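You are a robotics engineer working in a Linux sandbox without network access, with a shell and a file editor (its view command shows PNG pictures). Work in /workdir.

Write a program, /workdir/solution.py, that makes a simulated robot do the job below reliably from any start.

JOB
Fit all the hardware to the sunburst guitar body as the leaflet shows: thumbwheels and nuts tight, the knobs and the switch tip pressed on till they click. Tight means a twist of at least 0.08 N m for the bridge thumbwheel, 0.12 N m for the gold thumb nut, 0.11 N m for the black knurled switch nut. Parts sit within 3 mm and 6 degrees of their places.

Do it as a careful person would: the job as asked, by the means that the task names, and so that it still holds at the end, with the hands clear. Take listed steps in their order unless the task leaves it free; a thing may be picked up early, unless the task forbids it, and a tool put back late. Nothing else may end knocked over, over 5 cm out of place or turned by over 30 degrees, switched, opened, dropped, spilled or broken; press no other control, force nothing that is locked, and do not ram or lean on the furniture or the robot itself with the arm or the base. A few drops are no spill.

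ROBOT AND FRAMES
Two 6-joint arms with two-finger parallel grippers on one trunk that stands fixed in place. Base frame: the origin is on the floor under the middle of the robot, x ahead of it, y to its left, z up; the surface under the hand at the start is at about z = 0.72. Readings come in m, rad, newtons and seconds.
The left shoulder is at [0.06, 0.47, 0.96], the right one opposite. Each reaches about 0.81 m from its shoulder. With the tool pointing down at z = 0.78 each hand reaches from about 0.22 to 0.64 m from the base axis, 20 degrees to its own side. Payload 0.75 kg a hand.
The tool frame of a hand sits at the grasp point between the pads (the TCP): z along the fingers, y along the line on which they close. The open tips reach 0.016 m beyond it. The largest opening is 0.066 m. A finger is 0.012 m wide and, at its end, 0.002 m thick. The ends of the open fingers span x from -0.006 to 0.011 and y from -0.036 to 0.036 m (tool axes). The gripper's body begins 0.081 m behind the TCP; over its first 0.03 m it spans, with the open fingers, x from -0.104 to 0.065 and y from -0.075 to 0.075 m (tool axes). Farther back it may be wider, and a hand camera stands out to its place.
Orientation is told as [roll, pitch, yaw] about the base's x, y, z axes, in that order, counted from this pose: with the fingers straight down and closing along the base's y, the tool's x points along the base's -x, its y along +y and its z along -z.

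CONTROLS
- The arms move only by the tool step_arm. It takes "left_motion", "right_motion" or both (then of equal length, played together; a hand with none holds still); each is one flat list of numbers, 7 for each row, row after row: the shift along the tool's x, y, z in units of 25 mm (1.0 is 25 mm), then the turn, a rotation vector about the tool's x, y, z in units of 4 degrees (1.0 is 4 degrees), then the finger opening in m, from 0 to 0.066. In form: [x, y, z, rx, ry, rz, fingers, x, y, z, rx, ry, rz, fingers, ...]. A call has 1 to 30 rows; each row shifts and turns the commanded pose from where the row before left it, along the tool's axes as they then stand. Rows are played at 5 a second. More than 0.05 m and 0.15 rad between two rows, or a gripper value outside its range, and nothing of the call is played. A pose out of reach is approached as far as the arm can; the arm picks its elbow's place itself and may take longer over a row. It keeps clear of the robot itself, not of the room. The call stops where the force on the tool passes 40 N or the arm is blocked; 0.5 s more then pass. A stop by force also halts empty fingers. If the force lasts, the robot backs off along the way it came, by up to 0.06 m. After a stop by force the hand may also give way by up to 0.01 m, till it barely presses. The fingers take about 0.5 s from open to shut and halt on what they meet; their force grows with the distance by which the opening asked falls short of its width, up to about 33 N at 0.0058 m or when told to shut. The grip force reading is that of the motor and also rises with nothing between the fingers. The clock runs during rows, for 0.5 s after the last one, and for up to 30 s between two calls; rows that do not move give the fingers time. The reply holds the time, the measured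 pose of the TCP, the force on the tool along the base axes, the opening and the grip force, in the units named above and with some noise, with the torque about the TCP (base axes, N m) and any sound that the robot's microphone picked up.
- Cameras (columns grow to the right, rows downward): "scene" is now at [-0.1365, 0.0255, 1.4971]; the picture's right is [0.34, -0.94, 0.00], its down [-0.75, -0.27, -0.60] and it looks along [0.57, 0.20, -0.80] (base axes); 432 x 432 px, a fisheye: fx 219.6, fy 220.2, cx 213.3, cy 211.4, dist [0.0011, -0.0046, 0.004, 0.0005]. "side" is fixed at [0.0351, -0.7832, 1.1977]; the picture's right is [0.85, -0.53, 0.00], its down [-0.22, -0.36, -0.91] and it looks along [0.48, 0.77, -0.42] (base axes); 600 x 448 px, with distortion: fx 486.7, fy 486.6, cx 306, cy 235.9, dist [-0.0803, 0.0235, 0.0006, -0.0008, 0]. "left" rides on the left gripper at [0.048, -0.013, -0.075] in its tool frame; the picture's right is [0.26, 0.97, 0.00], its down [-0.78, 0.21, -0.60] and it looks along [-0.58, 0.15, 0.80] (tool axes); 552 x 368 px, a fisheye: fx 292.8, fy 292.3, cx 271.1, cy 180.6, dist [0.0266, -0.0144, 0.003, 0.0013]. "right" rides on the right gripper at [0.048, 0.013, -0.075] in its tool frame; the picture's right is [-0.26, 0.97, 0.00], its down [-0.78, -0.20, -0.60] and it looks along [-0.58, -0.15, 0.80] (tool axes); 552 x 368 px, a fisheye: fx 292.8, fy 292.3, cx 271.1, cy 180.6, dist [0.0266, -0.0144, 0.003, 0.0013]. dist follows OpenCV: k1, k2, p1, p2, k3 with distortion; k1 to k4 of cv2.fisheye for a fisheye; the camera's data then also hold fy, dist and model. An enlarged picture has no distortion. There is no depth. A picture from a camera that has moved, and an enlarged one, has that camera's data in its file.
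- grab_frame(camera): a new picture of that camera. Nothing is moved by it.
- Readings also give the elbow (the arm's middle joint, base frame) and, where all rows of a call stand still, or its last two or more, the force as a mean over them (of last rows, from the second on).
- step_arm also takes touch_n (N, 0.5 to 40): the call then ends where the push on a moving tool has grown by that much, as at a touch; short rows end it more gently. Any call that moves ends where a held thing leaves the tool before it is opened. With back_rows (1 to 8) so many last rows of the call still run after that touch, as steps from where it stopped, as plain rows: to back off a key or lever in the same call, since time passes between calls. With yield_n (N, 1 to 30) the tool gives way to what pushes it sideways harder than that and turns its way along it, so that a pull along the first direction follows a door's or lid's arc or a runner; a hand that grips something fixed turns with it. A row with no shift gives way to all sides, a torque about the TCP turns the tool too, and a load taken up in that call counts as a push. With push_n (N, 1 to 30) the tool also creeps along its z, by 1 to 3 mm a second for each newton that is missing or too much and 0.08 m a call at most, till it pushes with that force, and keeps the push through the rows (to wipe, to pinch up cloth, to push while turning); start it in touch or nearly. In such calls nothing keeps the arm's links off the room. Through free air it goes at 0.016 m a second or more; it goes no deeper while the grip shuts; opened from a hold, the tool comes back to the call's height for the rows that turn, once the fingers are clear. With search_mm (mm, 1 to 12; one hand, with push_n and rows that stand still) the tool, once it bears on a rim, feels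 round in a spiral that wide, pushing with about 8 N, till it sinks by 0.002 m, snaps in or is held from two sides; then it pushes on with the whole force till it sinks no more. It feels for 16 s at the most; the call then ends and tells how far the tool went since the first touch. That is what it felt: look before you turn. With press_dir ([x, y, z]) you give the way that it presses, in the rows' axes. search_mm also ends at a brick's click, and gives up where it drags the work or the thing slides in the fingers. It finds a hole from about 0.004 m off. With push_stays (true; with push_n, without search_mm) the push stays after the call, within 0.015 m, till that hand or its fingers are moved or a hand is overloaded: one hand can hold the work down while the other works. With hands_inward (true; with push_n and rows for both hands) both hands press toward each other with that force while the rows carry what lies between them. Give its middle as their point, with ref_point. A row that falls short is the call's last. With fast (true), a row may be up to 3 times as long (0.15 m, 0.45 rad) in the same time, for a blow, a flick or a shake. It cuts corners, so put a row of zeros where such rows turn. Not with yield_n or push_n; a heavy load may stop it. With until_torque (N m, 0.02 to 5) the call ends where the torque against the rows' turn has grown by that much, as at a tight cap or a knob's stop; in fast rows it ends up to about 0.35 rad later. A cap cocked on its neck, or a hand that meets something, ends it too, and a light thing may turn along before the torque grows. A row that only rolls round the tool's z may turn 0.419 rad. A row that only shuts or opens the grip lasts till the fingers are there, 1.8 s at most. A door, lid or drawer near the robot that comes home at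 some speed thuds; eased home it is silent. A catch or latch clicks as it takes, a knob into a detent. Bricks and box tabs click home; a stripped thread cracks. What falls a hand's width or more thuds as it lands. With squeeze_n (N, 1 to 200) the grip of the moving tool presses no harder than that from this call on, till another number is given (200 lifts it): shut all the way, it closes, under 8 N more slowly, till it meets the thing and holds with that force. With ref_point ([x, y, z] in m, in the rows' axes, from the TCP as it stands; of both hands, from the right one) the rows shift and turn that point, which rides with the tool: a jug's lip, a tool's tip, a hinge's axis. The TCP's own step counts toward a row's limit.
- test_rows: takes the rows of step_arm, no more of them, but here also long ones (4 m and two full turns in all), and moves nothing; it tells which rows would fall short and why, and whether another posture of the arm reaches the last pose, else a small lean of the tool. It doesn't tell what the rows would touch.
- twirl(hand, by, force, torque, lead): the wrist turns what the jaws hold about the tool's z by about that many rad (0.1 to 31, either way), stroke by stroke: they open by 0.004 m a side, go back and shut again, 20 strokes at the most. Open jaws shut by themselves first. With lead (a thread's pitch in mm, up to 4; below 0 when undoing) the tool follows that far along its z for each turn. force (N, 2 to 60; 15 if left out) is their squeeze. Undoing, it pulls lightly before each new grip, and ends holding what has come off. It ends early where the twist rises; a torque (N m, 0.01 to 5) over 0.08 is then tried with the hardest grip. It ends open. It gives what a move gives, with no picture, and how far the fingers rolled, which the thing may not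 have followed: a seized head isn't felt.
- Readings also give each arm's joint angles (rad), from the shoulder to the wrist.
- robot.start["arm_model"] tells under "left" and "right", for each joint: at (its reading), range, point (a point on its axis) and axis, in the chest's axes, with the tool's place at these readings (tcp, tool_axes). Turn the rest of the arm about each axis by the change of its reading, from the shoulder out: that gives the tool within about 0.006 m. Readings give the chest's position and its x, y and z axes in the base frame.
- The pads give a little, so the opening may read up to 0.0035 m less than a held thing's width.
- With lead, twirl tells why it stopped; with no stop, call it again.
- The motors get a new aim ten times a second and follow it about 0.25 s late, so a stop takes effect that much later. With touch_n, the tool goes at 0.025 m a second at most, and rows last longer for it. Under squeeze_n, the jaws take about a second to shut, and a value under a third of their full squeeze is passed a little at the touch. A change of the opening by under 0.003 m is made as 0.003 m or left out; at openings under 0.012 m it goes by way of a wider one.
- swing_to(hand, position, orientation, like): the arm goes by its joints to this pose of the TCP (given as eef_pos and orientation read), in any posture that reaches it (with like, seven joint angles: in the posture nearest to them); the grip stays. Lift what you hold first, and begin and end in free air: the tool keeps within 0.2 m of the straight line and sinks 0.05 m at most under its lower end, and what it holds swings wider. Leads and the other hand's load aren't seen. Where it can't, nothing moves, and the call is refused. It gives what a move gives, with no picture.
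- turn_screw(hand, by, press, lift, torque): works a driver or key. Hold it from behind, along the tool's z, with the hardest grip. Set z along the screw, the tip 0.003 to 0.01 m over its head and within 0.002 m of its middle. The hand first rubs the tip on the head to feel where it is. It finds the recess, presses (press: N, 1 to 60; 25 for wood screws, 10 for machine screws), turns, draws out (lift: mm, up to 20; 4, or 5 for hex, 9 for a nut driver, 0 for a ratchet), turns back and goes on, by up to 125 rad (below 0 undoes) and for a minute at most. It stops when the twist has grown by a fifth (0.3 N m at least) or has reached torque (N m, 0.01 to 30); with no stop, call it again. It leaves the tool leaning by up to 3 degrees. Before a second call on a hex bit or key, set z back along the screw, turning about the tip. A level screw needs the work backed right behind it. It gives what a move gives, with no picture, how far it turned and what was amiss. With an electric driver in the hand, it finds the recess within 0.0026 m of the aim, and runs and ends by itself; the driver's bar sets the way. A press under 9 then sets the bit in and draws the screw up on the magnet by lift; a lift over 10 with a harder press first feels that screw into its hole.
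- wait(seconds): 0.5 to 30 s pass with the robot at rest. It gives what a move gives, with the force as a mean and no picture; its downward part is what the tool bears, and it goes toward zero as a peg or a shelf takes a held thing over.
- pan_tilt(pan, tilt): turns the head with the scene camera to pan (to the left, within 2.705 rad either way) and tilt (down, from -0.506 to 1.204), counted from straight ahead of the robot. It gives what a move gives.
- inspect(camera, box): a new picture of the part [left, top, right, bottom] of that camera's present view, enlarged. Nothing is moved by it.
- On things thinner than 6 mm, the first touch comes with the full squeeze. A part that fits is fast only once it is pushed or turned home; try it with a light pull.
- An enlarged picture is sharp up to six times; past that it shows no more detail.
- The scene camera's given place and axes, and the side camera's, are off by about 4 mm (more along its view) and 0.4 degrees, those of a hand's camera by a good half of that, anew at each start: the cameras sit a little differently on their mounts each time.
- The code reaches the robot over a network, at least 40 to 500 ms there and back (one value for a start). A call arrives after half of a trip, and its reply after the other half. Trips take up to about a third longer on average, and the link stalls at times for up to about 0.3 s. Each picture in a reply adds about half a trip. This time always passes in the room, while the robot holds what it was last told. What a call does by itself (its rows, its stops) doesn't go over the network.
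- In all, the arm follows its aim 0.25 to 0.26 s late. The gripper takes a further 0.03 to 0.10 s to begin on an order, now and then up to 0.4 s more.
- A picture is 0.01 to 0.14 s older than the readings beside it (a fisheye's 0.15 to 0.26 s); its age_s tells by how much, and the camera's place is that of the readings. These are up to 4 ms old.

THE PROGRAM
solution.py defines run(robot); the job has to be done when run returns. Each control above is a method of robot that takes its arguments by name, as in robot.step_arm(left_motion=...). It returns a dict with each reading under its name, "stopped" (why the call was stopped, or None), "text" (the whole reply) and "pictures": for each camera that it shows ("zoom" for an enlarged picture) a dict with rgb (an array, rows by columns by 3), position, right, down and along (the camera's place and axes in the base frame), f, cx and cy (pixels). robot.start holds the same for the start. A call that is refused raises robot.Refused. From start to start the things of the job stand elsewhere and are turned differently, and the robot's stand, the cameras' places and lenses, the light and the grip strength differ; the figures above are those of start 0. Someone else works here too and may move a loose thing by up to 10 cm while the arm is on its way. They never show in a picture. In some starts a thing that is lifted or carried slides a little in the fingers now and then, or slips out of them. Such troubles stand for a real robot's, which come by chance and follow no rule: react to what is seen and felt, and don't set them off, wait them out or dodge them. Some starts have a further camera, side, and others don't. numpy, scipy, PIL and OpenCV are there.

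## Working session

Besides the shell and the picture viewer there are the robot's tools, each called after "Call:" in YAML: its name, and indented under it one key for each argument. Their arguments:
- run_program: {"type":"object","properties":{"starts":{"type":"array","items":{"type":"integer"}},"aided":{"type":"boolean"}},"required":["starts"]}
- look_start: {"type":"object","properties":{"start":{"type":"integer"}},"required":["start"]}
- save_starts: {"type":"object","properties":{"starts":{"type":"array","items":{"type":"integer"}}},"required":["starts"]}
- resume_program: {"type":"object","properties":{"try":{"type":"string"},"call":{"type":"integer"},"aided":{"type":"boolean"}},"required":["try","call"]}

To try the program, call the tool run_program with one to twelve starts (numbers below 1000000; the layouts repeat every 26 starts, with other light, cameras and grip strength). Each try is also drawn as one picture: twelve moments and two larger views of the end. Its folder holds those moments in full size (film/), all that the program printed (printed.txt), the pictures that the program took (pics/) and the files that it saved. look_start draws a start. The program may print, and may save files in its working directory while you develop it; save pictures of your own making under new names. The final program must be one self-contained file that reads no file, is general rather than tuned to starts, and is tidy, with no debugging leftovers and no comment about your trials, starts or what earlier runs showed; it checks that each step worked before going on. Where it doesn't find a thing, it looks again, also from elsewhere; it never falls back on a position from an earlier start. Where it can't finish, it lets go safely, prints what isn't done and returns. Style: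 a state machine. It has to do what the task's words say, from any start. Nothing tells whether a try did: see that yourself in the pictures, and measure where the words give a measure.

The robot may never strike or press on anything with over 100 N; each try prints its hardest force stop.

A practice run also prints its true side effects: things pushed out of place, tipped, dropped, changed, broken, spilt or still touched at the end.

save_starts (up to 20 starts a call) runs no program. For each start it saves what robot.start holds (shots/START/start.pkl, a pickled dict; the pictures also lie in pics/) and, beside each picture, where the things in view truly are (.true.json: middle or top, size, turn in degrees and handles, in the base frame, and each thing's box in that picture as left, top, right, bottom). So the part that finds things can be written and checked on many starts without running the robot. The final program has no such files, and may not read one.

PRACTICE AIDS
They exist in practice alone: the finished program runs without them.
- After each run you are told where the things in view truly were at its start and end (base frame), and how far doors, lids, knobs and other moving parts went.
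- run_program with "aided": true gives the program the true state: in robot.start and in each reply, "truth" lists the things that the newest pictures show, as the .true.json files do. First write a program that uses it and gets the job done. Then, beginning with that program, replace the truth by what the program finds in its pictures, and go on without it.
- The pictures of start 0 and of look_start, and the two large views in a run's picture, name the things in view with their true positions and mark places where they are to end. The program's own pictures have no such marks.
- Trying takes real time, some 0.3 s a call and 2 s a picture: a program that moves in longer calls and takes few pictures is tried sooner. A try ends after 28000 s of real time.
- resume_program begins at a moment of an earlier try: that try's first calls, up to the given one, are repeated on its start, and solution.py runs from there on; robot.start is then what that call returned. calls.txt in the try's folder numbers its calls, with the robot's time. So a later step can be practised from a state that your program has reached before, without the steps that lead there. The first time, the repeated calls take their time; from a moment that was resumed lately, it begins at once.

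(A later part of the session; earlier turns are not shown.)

```bash
cd /workdir; cat > dev/x4.py <<'E'
import sys,glob,re
for f in sorted(glob.glob('/workdir/runs/%s_start*/log.txt'%sys.argv[1])):
    print('==',f.split('/')[-2]); taps=[]
    for l in open(f,errors='replace'):
        a=l.split()
        if l.startswith('XTAP'): taps.append('%.1f/%+.1f/%.1f/p%.0f'%(float(a[4]),float(a[8]),float(a[6]),float(a[12]))); tilt=a[2]
        elif l.startswith(('XPRESS','XPOP','MISHAP','CHECK','PLAN none')):
            if taps: print('  taps t%s'%tilt,' '.join(taps)); taps=[]
            print('   ',re.sub(r'(\.\d)\d+',r'\1',re.sub(' +',' ',l.strip()))[:125].replace('XPRESS tilt','P').replace('method','m').replace('again','a'))
E
python3 dev/x4.py 025
```

```text
== 025_start28
  taps t8.93 22.4/-0.2/0.3/p0 22.0/-0.1/0.1/p0 21.5/-0.0/0.3/p0 22.1/-0.2/0.3/p0 23.5/-0.8/1.4/p0 21.5/+0.3/0.4/p0 21.1/-0.0/0.1/p0
    P 8.9 m 0 a 0 click False moved -0.4 -3.5 z 17.8 ahead 0.4 lean -4.1 pivot 4.3
    P 8.9 m 0 a 1 click True moved 1.1 -4.1 z 12.6 ahead 1.1 lean 0.7 pivot 3.8
    XPOP 26 eard: snapheard: pop
  taps t5.07 21.7/-0.4/0.4/p0 22.0/-0.6/0.6/p0 21.2/+1.2/1.2/p0
    P 5.0 m 1 a 0 click False moved 0.6 -4.7 z 16.2 ahead 1.2 lean -0.4 pivot 0.5
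    P 5.0 m 1 a 1 click False moved 0.1 -0.0 z 16.1 ahead 1.0 lean -0.2 pivot 0.8
    P 5.0 m 1 a 2 click True moved -0.4 -4.1 z 12.4 ahead 1.2 lean -0.5 pivot 1.4
    XPOP 26 eard: snapheard: pop
  taps t3.48 21.2/-0.7/1.4/p0
    P 3.4 m 2 a 0 click False moved 0.1 -0.0 z 21.1 ahead -0.5 lean 0.0 pivot 0.2
    P 3.4 m 2 a 1 click False moved 0.3 0.0 z 21.1 ahead -0.3 lean 0.1 pivot 0.3
    P 3.4 m 2 a 2 click False moved 0.2 -0.0 z 21 ahead -0.1 lean 0.0 pivot 0.4
  taps t3.57 20.4/-2.9/3.1/p0 20.9/-0.4/0.4/p0
    P 3.5 m 3 a 0 click False moved 0.0 -0.0 z 20.9 ahead -0.4 lean -0.0 pivot 0.3
    P 3.5 m 3 a 1 click False moved 0.0 -0.0 z 20.8 ahead -0.4 lean -0.3 pivot 0.3
    P 3.5 m 3 a 2 click False moved -0.0 -0.0 z 20.4 ahead -0.5 lean -1.0 pivot 0.3
  taps t4.17 20.2/-1.5/1.5/p0
    P 4.1 m 0 a 0 click False moved -0.0 -0.4 z 19.8 ahead -1.8 lean 0.0 pivot 0.3
    P 4.1 m 0 a 1 click False moved -3.6 -7.3 z 13.9 ahead -10.2 lean 0.0 pivot 13.9
== 025_start29
  taps t38.4 23.7/+1.3/1.4/p0 22.6/-0.7/0.7/p0 22.4/-1.1/1.1/p0 24.2/+1.7/1.8/p0 23.9/+0.4/1.0/p0 20.8/-0.7/0.7/p0
    P 38.4 m 1 a 0 click True moved -2.1 -7.3 z 14.2 ahead -0.1 lean -8.8 pivot 10
    XPOP 26 eard: snapheard: pop
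    MISHAP INSERT stopped in row 6 (left hand): the force on the tool passed its limit at 40 N (the readings are from after the s
  taps t39.5 23.2/+0.7/1.4/p0 20.7/-0.6/0.6/p0
    P 39.5 m 2 a 0 click False moved 0.2 -1.9 z 18.7 ahead -0.4 lean 0.3 pivot 0.4
    P 39.5 m 2 a 1 click False moved 0.1 -0.5 z 18.1 ahead -0.3 lean 0.4 pivot 0.4
    P 39.5 m 2 a 2 click True moved 0.6 -5.0 z 13.4 ahead 0.2 lean 0.7 pivot 0.8
    XPOP 26 eard: snapheard: pop
  taps t40.3 23.0/-0.6/2.1/p0 23.6/-0.4/1.0/p0 21.7/-0.1/0.3/p0 22.4/-0.2/0.5/p0 25.3/+2.5/2.5/p0 22.8/-0.8/0.8/p1 21.4/-0.7/0.8/p1
    MISHAP INSERT no seat
  taps t38.8 21.3/-0.5/0.5/p0
    P 38.8 m 3 a 0 click False moved 0.0 -3.3 z 18.3 ahead -0.4 lean -0.8 pivot 0.7
    P 38.8 m 3 a 1 click False moved -0.3 -0.5 z 18 ahead -0.6 lean -1.7 pivot 0.9
    P 38.8 m 3 a 2 click False moved -0.0 -0.3 z 18 ahead -0.5 lean -2.8 pivot 1.2
  taps t37 21.0/-0.5/0.5/p1
    P 37 m 0 a 0 click False moved -2.6 -2.7 z 19.4 ahead -1.0 lean -1.3 pivot 2.4
    P 37 m 0 a 1 click False MISHAP the held thing left the tool; the comman
    MISHAP INSERT stopped in row 2 (left hand): the held thing left the tool; the commanded pose is now the measured one
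    CHECK switch tip seen False q 0.0 xyz [-0. -0. 20.5] axis [-0. 0.] yaw 0 fastened False
    CHECK switch tip seen True q 0.5 xyz [-5.1 0.4 8.4] axis [-3.8 0.7] yaw 0.0 fastened False
    MISHAP PICK the fingers closed on 4 mm, not on 10 mm
== 025_start30
== 025_start32
  taps t46.3 21.2/-1.0/1.1/p1
    P 46.3 m 0 a 0 click False moved -0.8 -2.7 z 18.7 ahead -1.9 lean 0.3 pivot 0.8
    P 46.3 m 0 a 1 click False moved 0.0 -0.4 z 18.1 ahead -1.3 lean 0.2 pivot 0.2
    P 46.3 m 0 a 2 click False moved -0.4 -1.0 z 16.7 ahead -1.4 lean 0.5 pivot 0.5
    MISHAP INSERT stopped in row 3 (right hand): the force on the tool passed its limit at 40 N (the readings are from after the 
  taps t41.1 21.6/-0.7/0.8/p1 22.6/-0.9/0.9/p1 21.3/-0.8/0.8/p2
    P 41.1 m 1 a 0 click True moved -5.3 -7.4 z 15.4 ahead -5.3 lean 1.3 pivot 1.7
    XPOP 26 eard: snapheard: pop
  taps t37.5 22.4/-0.6/0.7/p1 22.6/-0.5/0.9/p1 20.1/+0.3/0.4/p8
    P 37.5 m 2 a 0 click False moved 0.4 -1.4 z 18.8 ahead 0.4 lean -7.8 pivot 9.2
    P 37.5 m 2 a 1 click False moved 0.2 -0.2 z 18.6 ahead 0.6 lean -8.1 pivot 9.5
    P 37.5 m 2 a 2 click False moved 0.0 -0.1 z 18.4 ahead 0.5 lean -8.3 pivot 9.6
  taps t40.1 24.3/+0.8/0.8/p1 24.3/+1.0/1.0/p1 21.0/-0.9/0.9/p1
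    P 40.1 m 3 a 0 click True moved -0.9 -6.1 z 14.9 ahead -1.2 lean -0.3 pivot 1.3
    XPOP 26 eard: snapheard: pop
  taps t42.5 23.8/-1.1/1.3/p2 23.4/-0.2/0.2/p2 23.3/-1.2/2.8/p2 21.8/-0.8/0.9/p2 23.5/-1.0/1.8/p2 22.4/-0.8/0.9/p2 22.7/-1.1/1.1/p2
    MISHAP INSERT no seat
  taps t43.3 22.6/-1.4/1.4/p0 24.2/+1.0/1.2/p12
    MISHAP INSERT pivoted
  taps t39.8 20.8/-0.5/0.5/p0
    P 39.8 m 0 a 0 click False moved -1.9 -2.3 z 18.7 ahead 0.4 lean -9.6 pivot 10.1
    P 39.8 m 0 a 1 click False moved 0.2 -1.4 z 17.7 ahead 0.1 lean -10 pivot 17.5
  taps t40.1 21.6/-1.0/1.0/p0 22.1/-1.3/1.3/p0 21.6/-0.9/0.9/p0 24.1/+1.2/1.7/p0 23.1/-1.0/1.0/p0 21.1/-0.9/0.9/p0
    P 40.1 m 1 a 0 click True moved -3.4 -7.1 z 15.1 ahead -2.4 lean -3.7 pivot 5.2
    CHECK switch tip seen True q 0.8 xyz [-1.6 -2. 16.4] axis [-3.1 -3. ] yaw 45.4 fastened True
== 025_start33
  taps t8.51 22.1/-0.0/0.1/p1 20.6/+0.2/0.2/p1
    P 8.5 m 1 a 0 click True moved -0.3 -6.4 z 14.2 ahead -0.0 lean 0.9 pivot 0.8
    XPOP 26 eard: snapheard: pop
  taps t9.38 22.9/-0.5/0.9/p0 23.1/+0.6/3.0/p0 21.2/+0.1/0.2/p0
    P 9.3 m 2 a 0 click False moved 0.5 -3.0 z 17.9 ahead 0.3 lean -0.1 pivot 0.4
    P 9.3 m 2 a 1 click False moved 0.0 -0.4 z 17.6 ahead 0.5 lean -0.1 pivot 0.4
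    P 9.3 m 2 a 2 click True moved 0.3 -4.2 z 13.3 ahead 0.8 lean -0.2 pivot 0.4
    XPOP 26 eard: snapheard: pop
  taps t9.96 23.2/-0.4/0.4/p0 22.4/+0.2/0.3/p0 22.0/+0.3/0.3/p0 22.8/-0.8/1.6/p0 21.0/+0.4/0.4/p0
    P 9.9 m 3 a 0 click False moved 0.0 -3.0 z 17.6 ahead 0.6 lean -1.0 pivot 0.2
    P 9.9 m 3 a 1 click True moved -1.3 -3.8 z 14.1 ahead 0.4 lean -1.9 pivot 0.1
    XPOP 26 eard: snapheard: pop
  taps t10.4 20.1/+0.4/0.4/p0
    P 10.4 m 0 a 0 click True moved -1.8 -6.7 z 13.3 ahead 0.5 lean -4.0 pivot 4.2
    XPOP 26 eard: snapheard: pop
  taps t5.33 20.0/+0.3/0.3/p0
    P 5.3 m 1 a 0 click True moved -0.0 -3.4 z 14.4 ahead 0.5 lean -0.1 pivot 0.4
    XPOP 26 eard: snapheard: pop
  taps t6 19.7/+0.6/0.6/p0
    P 6 m 2 a 0 click False moved 0.1 -2.4 z 17.4 ahead 0.8 lean 0.2 pivot 0.4
    P 6 m 2 a 1 click False moved 0.0 -0.6 z 16.7 ahead 0.8 lean 0.4 pivot 0.4
    P 6 m 2 a 2 click True moved 0.3 -4.3 z 12.4 ahead 1.3 lean 0.5 pivot 0.5
    CHECK switch tip seen True q 0.7 xyz [-0.4 0.4 14.4] axis [-2. 0.3] yaw 45.1 fastened True
    CHECK switch tip seen True q 0.9 xyz [-0.6 -0.7 14.9] axis [-2.1 -2. ] yaw 45.1 fastened True
== 025_start34
  taps t28.8 23.0/-0.4/0.4/p0 23.8/+0.5/1.5/p0 21.8/-0.4/0.4/p1 21.1/-0.5/0.5/p1
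    P 28.8 m 2 a 0 click False moved 0.2 -2.4 z 18.8 ahead -0.2 lean 0.1 pivot 0.5
    P 28.8 m 2 a 1 click False moved 0.1 -0.4 z 18.3 ahead -0.2 lean 0.2 pivot 0.6
    P 28.8 m 2 a 2 click True moved 0.1 -4.4 z 14 ahead -0.0 lean 0.1 pivot 0.7
    XPOP 26 eard: snapheard: pop
  taps t28.8 23.2/-1.7/1.7/p0 21.6/+0.5/0.6/p1 23.3/-0.4/0.4/p1 22.7/+0.3/0.4/p1 23.2/-0.7/1.1/p1 23.2/-0.7/1.1/p1 23.2/-0.2/0.3/p1
    MISHAP INSERT no seat
  taps t29.1 22.1/-0.4/0.4/p0 21.6/-0.4/0.4/p0 22.5/-0.5/0.5/p0 22.2/-0.4/0.4/p1 21.4/-0.5/0.5/p1 21.5/-0.4/0.4/p1 22.5/-0.7/0.7/p1
    MISHAP INSERT no seat
  taps t27.7 21.5/-0.5/0.5/p0 22.2/-0.7/0.7/p0 22.3/-0.7/0.8/p0 21.2/+0.0/0.1/p0
    P 27.7 m 3 a 0 click False moved -0.2 -2.5 z 18.5 ahead -0.2 lean -0.3 pivot 0.5
    P 27.7 m 3 a 1 click True moved -0.9 -4.0 z 14.7 ahead -0.4 lean -1.4 pivot 0.6
    XPOP 26 eard: snapheard: pop
  taps t26.7 20.0/-0.4/0.5/p0
    P 26.7 m 0 a 0 click False moved -1.2 -1.5 z 18.7 ahead -0.5 lean -2.6 pivot 2.6
    P 26.7 m 0 a 1 click False moved -0.4 0.0 z 19.3 ahead -0.6 lean -10.9 pivot 13.3
  taps t29.2 21.8/-0.4/0.4/p0 21.8/-0.4/0.4/p0 23.1/-0.3/0.3/p0 22.6/-0.5/0.5/p0 21.8/-0.3/0.3/p0 23.0/-0.2/0.2/p0 23.8/+1.4/1.4/p0
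    MISHAP INSERT no seat
  taps t28.2 22.6/-0.3/0.3/p0 21.6/-0.3/0.3/p0 23.6/+1.4/1.4/p0 24.0/+2.0/2.0/p0 21.1/-0.3/0.3/p0
    P 28.2 m 1 a 0 click True moved -3.1 -6.8 z 15.4 ahead -2.4 lean 0.3 pivot 0.5
    CHECK switch tip seen True q 0.9 xyz [-1.4 -1.1 15.8] axis [-3.1 -2.7] yaw 30 fastened True
== 025_start35
  taps t40 22.0/-0.4/0.4/p0 21.8/-0.7/0.7/p1 21.9/-0.6/0.6/p1 22.0/-0.8/0.8/p1 23.6/+0.4/1.5/p1 23.9/+1.1/1.1/p1 21.2/-0.6/0.6/p2
    P 40 m 3 a 0 click False moved -0.0 -2.9 z 18.4 ahead -0.2 lean -0.8 pivot 1.5
    P 40 m 3 a 1 click False moved -1.2 -1.1 z 17.3 ahead -0.8 lean -2 pivot 2.0
    P 40 m 3 a 2 click True moved -1.4 -3.1 z 14.5 ahead 0.4 lean -10.5 pivot 9.7
    XPOP 26 eard: snapheard: pop
  taps t40.1 22.8/-0.2/0.2/p0 21.1/-0.7/0.8/p1
    P 40.1 m 0 a 0 click False moved -2.7 -1.8 z 20.5 ahead 0.7 lean -23.2 pivot 25.1
  taps t39.6 22.9/-0.8/0.8/p1 21.4/-0.6/0.6/p1 21.9/-0.4/0.4/p1 22.0/-0.8/0.8/p1 23.2/-0.7/0.7/p0 21.2/-0.6/0.6/p0
    P 39.6 m 1 a 0 click False moved -1.7 -2.3 z 18.9 ahead 0.3 lean -8.2 pivot 8.3
    P 39.6 m 1 a 1 click False moved -0.4 0.6 z 18.9 ahead 0.3 lean -10.1 pivot 18.7
  taps t40.9 21.6/-1.0/1.0/p0 23.2/-1.1/1.1/p0 24.0/+0.8/0.8/p1 24.0/+1.2/1.5/p1 21.7/-0.7/0.8/p1 23.9/-0.2/1.4/p1 24.0/+0.4/2.1/p1
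    MISHAP INSERT no seat
  taps t39.5 22.2/-1.0/1.0/p0 22.0/-1.2/1.2/p0 22.8/-1.1/1.1/p0 21.8/-1.0/1.1/p1 22.4/-0.8/0.9/p1 22.0/-1.0/1.0/p1 22.4/-0.8/0.8/p1
    MISHAP INSERT no seat
  taps t38 21.3/-0.9/0.9/p0 22.5/-0.6/0.6/p0 21.5/-0.8/0.9/p0 22.6/-0.6/0.6/p1 22.6/-1.1/1.2/p1 21.8/-1.0/1.0/p1 23.8/+0.4/1.1/p1
    MISHAP INSERT no seat
  taps t35.8 21.1/-0.5/0.5/p0
    P 35.8 m 2 a 0 click False moved 0.0 -2.7 z 18.5 ahead -0.1 lean -0.7 pivot 0.5
    P 35.8 m 2 a 1 click False moved 0.0 -0.5 z 17.9 ahead 0.0 lean -1.1 pivot 0.8
    P 35.8 m 2 a 2 click True moved 0.5 -4.4 z 13.5 ahead 0.6 lean -1.4 pivot 1.0
    CHECK switch tip seen True q 1.0 xyz [-0.5 -0.4 14.7] axis [-3.1 -2.8] yaw 29.5 fastened True
== 025_start36
  taps t21.8 21.8/-0.0/0.5/p0 21.8/-0.1/0.2/p0 21.6/-0.1/0.2/p0 21.7/+0.2/0.4/p0 21.7/+0.2/0.2/p0 21.5/-0.1/0.3/p0 23.9/+1.6/1.8/p0
    MISHAP INSERT no seat
  taps t22.6 24.3/+1.3/1.8/p0 22.2/-0.1/0.1/p0 21.7/-0.4/0.4/p0 22.3/-0.3/0.3/p0 21.7/-0.1/0.1/p0 21.8/-0.2/0.3/p0 20.9/-0.1/0.1/p0
    P 22.6 m 0 a 0 click True moved -1.1 -6.8 z 14.6 ahead -0.0 lean -0.6 pivot 1.1
    XPOP 26 eard: snapheard: pop
  taps t22.3 22.2/-0.2/0.4/p1 21.6/+0.1/0.1/p1 21.2/-0.1/0.1/p2
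    P 22.3 m 1 a 0 click True moved -1.6 -7.3 z 14.4 ahead -0.1 lean -1.0 pivot 3.1
    XPOP 26 eard: snapheard: pop
  taps t19.6 21.2/+0.0/0.1/p0
    P 19.6 m 2 a 0 click False moved 0.1 -2.8 z 18.4 ahead 0.1 lean -0.5 pivot 0.5
    P 19.6 m 2 a 1 click False moved 0.5 -0.6 z 17.9 ahead 0.6 lean -0.6 pivot 0.6
    P 19.6 m 2 a 2 click True moved 0.6 -4.4 z 13.4 ahead 1.2 lean -0.7 pivot 0.8
    XPOP 26 eard: snapheard: pop
  taps t18.4 22.6/-0.9/1.2/p0 22.8/-0.2/0.9/p0 22.9/-0.3/0.3/p0 22.3/+0.7/0.8/p1 22.9/-0.4/1.1/p1 22.5/+0.6/0.7/p1 21.3/+0.6/0.6/p1
    MISHAP INSERT no seat
  taps t17.5 22.1/-0.0/0.0/p0 20.3/+0.3/0.4/p0
    P 17.5 m 3 a 0 click False moved 0.1 -1.7 z 18.6 ahead 0.4 lean -0.5 pivot 0.1
    P 17.5 m 3 a 1 click False moved -0.1 -0.3 z 18.4 ahead 0.4 lean -1.2 pivot 0.1
    P 17.5 m 3 a 2 click False moved -0.2 -0.1 z 18.4 ahead 0.6 lean -1.9 pivot 0.1
  taps t17.1 21.2/+0.0/0.0/p0
    P 17.1 m 0 a 0 click False moved -0.9 -2.2 z 19.5 ahead -0.1 lean -0.1 pivot 0.1
    P 17.1 m 0 a 1 click False moved -0.6 -0.3 z 19.3 ahead -0.1 lean 0.2 pivot 0.1
    P 17.1 m 0 a 2 click False moved -0.6 -0.4 z 20.2 ahead 0.0 lean -15 pivot 15.2
  taps t28.1 23.0/-0.4/0.4/p0 22.3/-0.5/0.6/p0 22.0/-0.6/0.7/p0 24.3/+0.8/1.4/p0 21.8/-0.4/0.6/p1 22.2/-0.7/0.7/p1 21.8/-0.7/0.7/p1
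    MISHAP INSERT no seat
  taps t27.1 23.6/-0.5/0.5/p0 22.5/-0.9/1.0/p0 22.1/-1.0/1.0/p1 24.6/+1.1/1.2/p1 21.3/-0.2/0.3/p1 21.9/-0.1/0.2/p1 21.9/-0.6/0.6/p1
    MISHAP INSERT no seat
  taps t25.7 21.0/-0.2/0.3/p0
    P 25.7 m 1 a 0 click False moved -1.9 -2.4 z 19 ahead -0.1 lean -4.4 pivot 5.3
    P 25.7 m 1 a 1 click True moved -2.4 -5.0 z 14.9 ahead -1.3 lean -2.7 pivot 8.9
    CHECK switch tip seen True q 1.1 xyz [-0.9 -1.2 15.6] axis [-3.1 -3. ] yaw 45.6 fastened True
== 025_start37
    MISHAP CARRY the part is not seen in the fingers
== 025_start38
  taps t28.7 22.0/-0.3/0.6/p0 23.2/-0.6/0.6/p0 21.7/-0.4/0.8/p1 21.8/-0.1/0.3/p1 21.8/-0.1/0.4/p1 22.0/-0.2/0.5/p2 20.8/+0.2/0.3/p2
    P 28.7 m 2 a 0 click False moved -0.0 -2.5 z 18.3 ahead 0.3 lean -0.9 pivot 2.1
    P 28.7 m 2 a 1 click True moved 0.2 -4.5 z 13.9 ahead 0.4 lean -0.6 pivot 2.3
    XPOP 26 eard: snapheard: pop
  taps t26.6 22.6/-0.3/0.7/p0 23.1/-1.0/1.0/p0 20.8/+0.4/0.4/p0
    P 26.6 m 3 a 0 click False moved -0.5 -2.3 z 18.8 ahead 1.0 lean -6.7 pivot 6.2
    P 26.6 m 3 a 1 click False moved 0.0 -0.3 z 18.7 ahead 1.0 lean -7.5 pivot 6.3
    P 26.6 m 3 a 2 click False moved -0.1 -0.0 z 18.9 ahead 0.8 lean -8.1 pivot 6.3
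  taps t28.5 21.1/+0.0/0.4/p1
    P 28.5 m 0 a 0 click False moved -1.4 -2.4 z 19 ahead 0.4 lean -10.2 pivot 11.1
    P 28.5 m 0 a 1 click False moved 2.3 -1.4 z 17.2 ahead 0.7 lean -5.6 pivot 16.6
  taps t28.6 21.6/-0.0/0.5/p0 21.0/+0.2/0.3/p1
    P 28.6 m 1 a 0 click False moved -1.8 -2.4 z 19 ahead 0.5 lean -7.7 pivot 8.7
    P 28.6 m 1 a 1 click True moved -1.6 -5.5 z 14.1 ahead -0.4 lean -6.8 pivot 16.5
    XPOP 26 eard: snapheard: pop
  taps t28.5 20.8/+0.2/2.5/p1 22.0/-0.0/1.9/p2 21.0/-1.5/3.1/p2 22.6/+0.6/0.7/p2 21.4/+0.4/1.6/p2 20.0/-1.2/2.6/p2 20.6/-0.5/0.5/p2
    P 28.5 m 2 a 0 click False moved -0.3 -7.9 z 12.8 ahead 0.3 lean -2.8 pivot 5.3
    P 28.5 m 2 a 1 click False moved -0.1 -0.3 z 12.5 ahead 0.6 lean -2.9 pivot 5.2
    P 28.5 m 2 a 2 click False moved 0.0 -0.1 z 12.3 ahead 1.0 lean -2.3 pivot 4.6
  taps t25.4 19.0/-0.9/2.0/p0
    P 25.4 m 3 a 0 click False moved -0.8 -6.3 z 13.6 ahead -0.2 lean -4.2 pivot 3.4
    P 25.4 m 3 a 1 click False moved -1.1 -0.5 z 13.6 ahead -0.4 lean -4.8 pivot 3.4
    P 25.4 m 3 a 2 click False moved -0.9 -0.5 z 13.3 ahead -0.4 lean -4.4 pivot 2.6
  taps t22.6 10.5/-8.3/8.4/p0 10.2/-7.4/7.4/p0 10.0/-7.2/7.2/p0 10.1/-7.7/7.8/p1 9.2/-7.6/7.8/p0 9.9/-8.0/8.0/p0 9.7/-7.9/7.9/p0
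    MISHAP INSERT no seat
  taps t22.8 21.4/-0.3/0.4/p0 21.6/-0.4/0.6/p0 21.5/-0.7/0.7/p0 22.3/-0.4/0.5/p0 21.7/-0.4/0.5/p0 21.0/-0.4/0.7/p0
    P 22.8 m 0 a 0 click False moved -1.8 -2.3 z 19.1 ahead -0.2 lean -7.5 pivot 7.3
    P 22.8 m 0 a 1 click False moved 0.8 -1.3 z 17.8 ahead -0.0 lean -6.6 pivot 13.9
== 025_start55
  taps t39.8 21.2/-0.9/0.9/p0
    P 39.8 m 3 a 0 click False moved -0.1 -2.9 z 18.5 ahead -0.8 lean -0.0 pivot 0.4
    P 39.8 m 3 a 1 click True moved -1.4 -3.8 z 15.2 ahead -0.5 lean -7.1 pivot 5.7
    XPOP 26 eard: snapheard: pop
  taps t34.9 20.7/-0.7/0.7/p0
    P 34.9 m 0 a 0 click False moved -3.2 -2.7 z 19.8 ahead -0.1 lean -19.3 pivot 20.4
  taps t41 22.1/-1.3/1.3/p1 20.8/-0.6/0.6/p7
    P 41 m 1 a 0 click False moved 0.6 -1.4 z 20.1 ahead -0.2 lean -14.7 pivot 23.4
  taps t40.3 21.4/-0.8/1.0/p0 23.9/+0.9/1.1/p0 23.8/+0.8/0.8/p0 24.0/+0.5/1.4/p0 22.2/-1.1/1.2/p0 21.4/-1.0/1.1/p1 21.0/-0.9/0.9/p1
    P 40.3 m 2 a 0 click False moved -0.2 -2.2 z 18.9 ahead -1.1 lean 0.3 pivot 0.8
    P 40.3 m 2 a 1 click False moved 0.2 -0.5 z 18.3 ahead -0.9 lean 0.4 pivot 0.9
    P 40.3 m 2 a 2 click True moved 0.4 -4.5 z 14 ahead -0.5 lean 0.4 pivot 1.0
    XPOP 26 eard: snapheard: pop
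  taps t48.7 7.3/-8.3/8.4/p6 7.3/-8.0/8.0/p6 7.8/-7.3/7.4/p6 7.6/-8.2/8.4/p6 8.4/-8.9/8.9/p6 7.4/-7.5/7.6/p6 8.8/-6.8/6.8/p6
    MISHAP INSERT no seat
  taps t46.3 22.6/-0.8/0.9/p0 21.0/-0.6/0.6/p1
    P 46.3 m 3 a 0 click False moved -0.9 -2.7 z 18.5 ahead -1.4 lean -1.1 pivot 0.9
    P 46.3 m 3 a 1 click False moved -0.1 -0.3 z 18.6 ahead -1.1 lean -2.3 pivot 1.2
    P 46.3 m 3 a 2 click False moved -0.5 -0.2 z 18.5 ahead -1.6 lean -3.2 pivot 1.3
  taps t44 24.4/+0.2/1.0/p1 24.5/+1.1/1.4/p1 24.0/+0.6/0.8/p2 24.2/-0.5/0.6/p2 21.5/-1.5/1.5/p2 24.1/+0.7/1.1/p2 24.1/+0.7/0.9/p3
    MISHAP INSERT no seat
  taps t41.7 21.8/-1.4/1.5/p0 24.1/-0.5/1.1/p0 23.8/+1.0/1.4/p0 24.0/+0.8/1.1/p0 21.3/-0.9/1.0/p0
    P 41.7 m 0 a 0 click False moved -1.3 -3.5 z 18.6 ahead -1.0 lean -6.1 pivot 6.8
    P 41.7 m 0 a 1 click False moved 0.4 -0.8 z 17.7 ahead -0.1 lean -5.2 pivot 12.5
  taps t40.1 21.4/-1.0/1.1/p0 24.0/+0.9/1.4/p0 24.2/+0.3/0.3/p0 21.3/-1.1/1.2/p0
    P 40.1 m 1 a 0 click False moved -2.6 -3.3 z 18.3 ahead -1 lean -7.3 pivot 7.9
    P 40.1 m 1 a 1 click False moved -0.6 -0.9 z 17.4 ahead -0.5 lean -7.3 pivot 16.2
  taps t39.4 21.2/-1.4/1.4/p0
    P 39.4 m 2 a 0 click False moved 0.3 -2.1 z 19 ahead -1.0 lean 0.8 pivot 0.1
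== 025_start56
```

```bash
cd /workdir; wc -l src/*.py; cat src/k_handle.py
```

```text
    16 src/a_head.py
   134 src/b_geometry.py
   194 src/c_shape.py
   297 src/d_models.py
   266 src/e_vision.py
   268 src/f_world.py
   175 src/g_arm.py
   236 src/h_find.py
    71 src/i_survey.py
   276 src/j_plan.py
   286 src/k_handle.py
   340 src/l_job.py
    86 src/y_debug.py
  2645 total


# ---------------------------------------------------------------- handling

CLEARANCE, HARDEST_PUSH = 0.042, 30
HELD = (spread(0.08, 0.15), spread(np.array([1.5, 0.4, 1.5]), np.array([1.5, 5, 1.5])),
        spread(np.array([4, 0.6, 4]), np.array([3, 14, 3])))
SEATED = (spread(0.1, 0.1), spread(np.array([0.7, 0.7, 3]), 2), spread(4, 8))


def travel(arm, goal, opening=None):
    """Goes to a pose by way of a height at which the hand and its load clear everything."""
    world, here = arm.world, arm.tool()
    way = apart(here, goal)
    if np.linalg.norm(way[:2]) > 0.02 or np.linalg.norm(way[3:]) > 0.25:
        points = np.vstack([finger_points(60), HAND_CORNERS] + [
            carry(part.local, part.kind.corners) for part in world.parts if part.parent == arm.side])
        up, over = (raised(T, max(0.0, world.body()[2, 3] + CLEARANCE - carry(T, points)[:, 2].min())) for T in (here, goal))
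        path = arm.line(up) if up[2, 3] > here[2, 3] + 2 * MM else []
        arm.play(path + arm.sweep(raised(over, 8 * MM), up), opening)
    arm.go(goal, 0.02, opening=opening, rest=1)


def rise(arm):
    arm.go(raised(arm.tool(), HOVER), 0.012, rest=1)


def look(arm, points=None, jumps=()):
    """Takes a picture, enlarged round the points if there are any, and updates the world from it."""
    world = arm.world
    box = None if points is None else zoom_box(world, arm.side, arm.tool() @ world.lens(arm.side), points, 110, 1.25)
    return world.take_in(arm.picture(box), jumps)


def around(world, part, *points):
    """The corners of a part, and some room round further points."""
    return np.vstack([carry(world.pose_of(part), part.kind.corners)] + [ball(point, 0.02) for point in points])


def vantage(arm, point, distance, bearing):
    """A pose from which a hand's camera sees a point between the fingers: steeply, and about along a bearing."""
    lens = arm.world.mount[arm.side][:3, 3]
    back = shift(*-(lens + distance * unit(np.array([-0.36, -lens[1] / 0.091, 1]))))
    turns, tilts = np.mgrid[-180:180:15, -17:44:12].reshape(2, -1)
    poses = np.array([hand_pose(point, bearing + turn * DEG, tilt * DEG) for turn, tilt in zip(turns, tilts)]) @ back
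    costs = 0.3 * posture_costs(arm, poses) + ((tilts + 17) / 20) ** 2 + (turns / 70) ** 2
    room = Room(arm.world, point)
    return next((poses[i] for i in np.argsort(costs) if costs[i] + room.cost(arm, poses[i], OPEN) < BLOCKED), None)


def take_tile(arm, T, point):
    """Goes to a pose and takes an enlarged picture round a point, to search for parts in."""
    world = arm.world
    travel(arm, T, OPEN)
    look(arm)
    view = arm.picture(zoom_box(world, arm.side, arm.tool() @ world.lens(arm.side), [point], 240))
    trace("TAG", view.number, "tile", point * 1e3)  #D
    world.take_in(view)
    return Tile(world, view)


def aligned(kind, T, like):
    """The pose T of a part, spun about its axis as near to another pose as its symmetry allows."""
    turn = heading(inv(T) @ like)
    return T @ pose(rot_z(turn if kind.round else math.pi * round(turn / math.pi)))


def see_lying(arm, part, least):
    """Looks closely at a loose part; tells whether a match of at least some quality lies about where it did."""
    world, T = arm.world, arm.world.pose_of(part)
    level = abs(part.kind.leans - lean(T)).min() < 5 * DEG
    jumps = [at_rest(T, sideways, turn) + spread(0.3, 0.2 if level else 3) for sideways, turn in ((0.1, 0.1), (3, 5), (9, 18))]
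    seen = look(arm, around(world, part, carry(T, part.kind.middle)), jumps)
    trace("LYING", part.kind.name, part.parent, seen, part.quality, apart(T, world.pose_of(part)) * 1e3)  #D
    return seen and part.quality > least


def see_held(arm, part, *points):
    if not look(arm, around(arm.world, part, *points), HELD):
        raise Mishap("the part is not seen in the fingers")
    note_status(arm.world, part)  #D


def close_in(arm, part, goal):
    """Lowers the open fingers round a part, to the pose that goal() gives, looking on the way."""
    for height, slack in ((9, 2.0), (0, 1.4), (0, 1.4), (0, 1.4)):
        arm.settle(raised(goal(), height * MM), slack * MM)
        look(arm, around(arm.world, part), SEATED[:2])
        trace("grasp miss", apart(goal(), arm.tool())[:3] * 1e3)  #D
        if arm.misses(goal()) < 1.8 * MM:
            return
    if arm.misses(goal()) > 3 * MM:
        raise Mishap("the fingers do not get round the part")


def take_hold(arm, part, grasp, skew):
    """Shuts the fingers on a part, which squares it to their faces, and follows it in the hand from then on."""
    world, kind, tool = arm.world, part.kind, pose(rot_z(skew)) @ grasp.tool
    if kind.height < 3 * MM:
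        arm.go(raised(arm.tool(), -2.5 * MM), 0.0015, rest=1, touching=True)
    miss = apart(np.eye(4), inv(arm.tool()) @ aligned(kind, world.pose_of(part), arm.tool() @ inv(tool)) @ tool)
    arm.close_on(skewed_width(kind, skew) if skew else grasp.width, min(grasp.width, kind.grip_width))
    skews = np.linspace(0, skew, 12)
    tool = pose(rot_z(np.interp(arm.gap + MM, skewed_width(kind, skews), skews))) @ grasp.tool
    part.parent, part.local = arm.side, nudge(miss * (1, 0, 1, 0, 1, 0)) @ inv(tool)
    world.track(part, spread(np.array([0.8, 0.5, 0.8]), np.array([1.5, 2.5, 8 if skew else 1.5])))


def set_down(arm, part, parent, hold):
    """Sets a held part down in the pose of a hold, and lets go."""
    world = arm.world

    def goal(height):
        T = world.frame(parent) @ hold.pose @ inv(part.local)
        tips = carry(T, finger_points(round(hold.gap / MM)))
        return raised(T, max(height, (world.support(tips) - tips[:, 2]).max()))

    travel(arm, goal(HOVER))
    look(arm)
    arm.go(goal(7 * MM), 0.01, rest=1)
    look(arm, None, HELD)
    arm.go(goal(0.0), 0.004, rest=1, touching=True)
    part.parent, part.local, world.tracked = parent, hold.pose, None
    arm.let_go(hold.gap)
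    rise(arm)


def wiggle(arm, start, radius, depth):
    """Joint angles that circle ever wider round a pose of the tool, come back to the middle and sink."""
    shares = np.linspace(0, 1, 12)[1:]
    radii = radius * np.minimum(1, 0.35 + 1.7 * shares)
    circle = [shift(r * math.cos(14.3 * s), r * math.sin(14.3 * s), -MM * s) for r, s in zip(radii, shares)]
    return [arm.joints_for(T @ start) for T in circle + [shift(z=-z) for z in np.linspace(MM, depth, 3)]]


def insert(arm, part, step, turn):
    """Feeds a held part onto its seat, by taps that are each checked, and slides it down as far as it goes freely."""
    world, axis = arm.world, part.local[:3, 2]
    goal = lambda z: world.body() @ step.place(z, turn) @ inv(part.local)

    def see():
        """The part's height, and how far it is off its seat."""
        look(arm)
        see_held(arm, part, step.seat(world))
        if axis @ part.local[:3, 2] < math.cos(8 * DEG):
            raise Mishap("the part has turned in the fingers")
        T = inv(world.body()) @ world.pose_of(part)
        return T[2, 3], step.offset(T)

    aside = world.body()[:3, 1] * -math.copysign(step.aside, goal(0)[:3, 0] @ world.body()[:3, 1])
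    travel(arm, shift(*aside) @ goal(step.entry + 20 * MM))
    see()
    arm.settle(goal(step.entry + 19 * MM), 2.5 * MM)
    arm.go(goal(step.entry + 6 * MM), 0.008, rest=1)
    see()
    for attempt in range(12):
        aim = shift(*rot_z(2.4 * attempt)[0] * (attempt > 3) * MM)
        arm.go(aim @ goal(step.entry + 2.5 * MM), 0.003, rest=1)
        if step.shallow:
            arm.go(goal(step.release - MM), 0.0015, rest=1, touching=True)
        elif attempt % 2:
            touch = aim @ goal(step.entry - 1.5 * MM)
            arm.play(arm.line(touch, 0.0015) + wiggle(arm, touch, 1.6 * MM, 2.5 * MM), rest=1, touching=True)
        else:
            arm.go(aim @ goal(step.entry - (3 + 0.1 * attempt) * MM), 0.0015, rest=1, touching=True)
        z, offset = see()
        if step.snug and offset < 1.7 * MM:
            press(arm, 9, step)
            z, offset = see()
        if arm.clicked() or step.takes(z, offset, attempt):
            break
    else:
        raise Mishap("the part does not find its seat")
    for depth in ((step.entry + step.release) / 2 - 2 * MM, step.release - 0.5 * MM, step.release - 2 * MM):
        if z > step.release + MM and not (step.shallow or step.snug):
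            arm.go(goal(depth), 0.003, rest=1, touching=True)
            z, offset = see()
    if offset > 2.8 * MM:
        raise Mishap("the part has gone down beside its seat")


def press(arm, hardest, step):
    """Pushes a part down ever harder until it clicks or the fingers slide past it, then eases off."""
    lowest = arm.tool()[2, 3] - (step.release - step.final) - 6 * MM
    for force in range(3, hardest + 1, 3):
        if not arm.clicked() and arm.tool()[2, 3] > lowest:
            arm.play([arm.pushing(force - 1.5), arm.pushing(force)], rest=1, touching=True)
    arm.play([arm.joints], rest=1, touching=True)


class Thread:
    """How far a nut has been screwed down: the turns made, the last heights seen, and the signs that it is tight."""

    def __init__(self, step):
        self.step, self.turns, self.strain, self.sightings = step, 0.0, 0.0, [(step.release, 0.0)] * 2

    def counted(self):
        return max(self.step.release - self.step.pitch * self.turns, self.step.final)

    def height(self, limit=0.7 * MM):
        """The height by the count of turns, corrected within a limit by what was seen."""
        return max(self.counted() + np.clip(np.median(self.sightings, 0)[1], -limit, limit), self.step.final)

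    def spun_to(self, z):
        """Takes note of a nut that has spun far down by itself."""
        if z < self.counted() - 3 * MM:
            self.turns = (self.step.release - z - MM) / self.step.pitch

    def sighted(self, z):
        self.sightings = self.sightings[-2:] + [(z, z - self.counted())]

    def stroked(self, angle, end):
        """Counts a stroke that ended "stiff", "free", or with the nut "lost" from the fingers.

        Past the end of the thread, the fingers slip round a tight nut or work their way off it.
        """
        self.turns += angle / (2 * math.pi)
        if end == "stiff":
            self.strain += 1 if self.turns > self.step.turns - 1 else 0.3
        elif self.turns > self.step.turns + 0.2:
            self.strain += 0.5 if end == "lost" else 0.2 * (self.strain >= 1)

    def caught(self):
        return self.strain >= 1 or np.median(self.sightings, 0)[0] < self.step.release - 0.7 * MM

    def tight(self):
        return self.strain >= 3 or self.caught() and self.turns > 2 * self.step.turns + 3

    def idles(self):
        return not self.caught() and self.turns > self.step.turns + 2


def arc(arm, step, tool, bearings, heights, pace=8 * DEG):
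    """Joint angles that take a grasp round a seat's axis, between two bearings and two heights."""
    rows = max(1, math.ceil(abs(bearings[1] - bearings[0]) / pace))
    return [arm.joints_for(arm.world.body() @ step.place(z, bearing) @ tool)
            for bearing, z in np.linspace(*np.array([bearings, heights]).T, rows + 1)[1:]]


def stroke(arm, thread, tool, bearings):
    """Turns the gripped nut from one bearing to the other, or until it goes stiff; gives the bearing reached."""
    step, middle, end = thread.step, sum(bearings) / 2, "lost"
    z = thread.height() - (0.3 if thread.caught() else 1.5) * MM
    lower = max(z + step.pitch * (bearings[1] - bearings[0]) / (2 * math.pi), step.final - MM)
    try:
        stiff = arm.play(arc(arm, step, tool, bearings, (z, lower)), touching=True, until_torque=step.twist)
        end = "stiff" if stiff else "free"
    finally:
        reached = middle + wrap(heading(inv(arm.world.body()) @ arm.tool() @ inv(tool)) - middle)
        thread.stroked(bearings[0] - reached, end)
        trace("STROKE", (bearings[0] - reached) / DEG, "of", (bearings[0] - bearings[1]) / DEG, end, "turns %.2f" % thread.turns, "strain", thread.strain, "z %.2f" % (thread.height() / MM), "seen", np.array(thread.sightings)[:, 0] / MM)  #D
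    return reached


def see_seated(arm, part, step, jumps):
    """Looks at the body, then closely at a part on its seat; tells whether the part is seen."""
    look(arm)
    arm.world.track(part, spread(np.array([0.12, 0.12, 1.5]), 0.7))
    return look(arm, around(arm.world, part, step.seat(arm.world)), jumps)


def screw_down(arm, part, thread, hold):
    """Turns a gripped nut, by strokes that get shorter toward the end, until it is tight or proves to idle."""
    world, step, tool, (first, last) = arm.world, thread.step, hold.grasp.tool, hold.bearings
    upright, start, looked = bool(tool[2, 2] < -0.98), first, (thread.turns, first)

    def span():
        free = max((step.turns - 0.4 - thread.turns) * 360, 100 if upright else 55)
        return min(first - last, (40 if thread.strain >= 1 else free) * DEG)

    while True:
        reached = stroke(arm, thread, tool, (start, start - span()))
        arm.let_go(hold.gap)
        if thread.tight() or thread.idles():
            return
        start = (first + last + span()) / 2
        back = arc(arm, step, tool, (reached, start), (thread.height(),) * 2, (18 if upright else 8) * DEG)
        arm.play(back, rest=1, fast=upright)
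        if thread.turns > looked[0] + 0.33 or abs(start - looked[1]) > 20 * DEG:
            part.local, looked = step.place(thread.height(math.inf)), (thread.turns, start)
            world.loosen("body", (0.3 * MM, 0.3 * MM, 0.1 * DEG))
            if see_seated(arm, part, step, SEATED[:1]) and part.quality > 0.45:
                thread.sighted(part.local[2, 3])
            trace("NUT", (part.local[:3, 3] - (*step.at, 0)) * 1e3, "q", part.quality)  #D
        arm.settle(world.body() @ step.place(thread.height(), start) @ tool, 1.6 * MM, 0.003)
        arm.close_on(hold.grasp.width)
```

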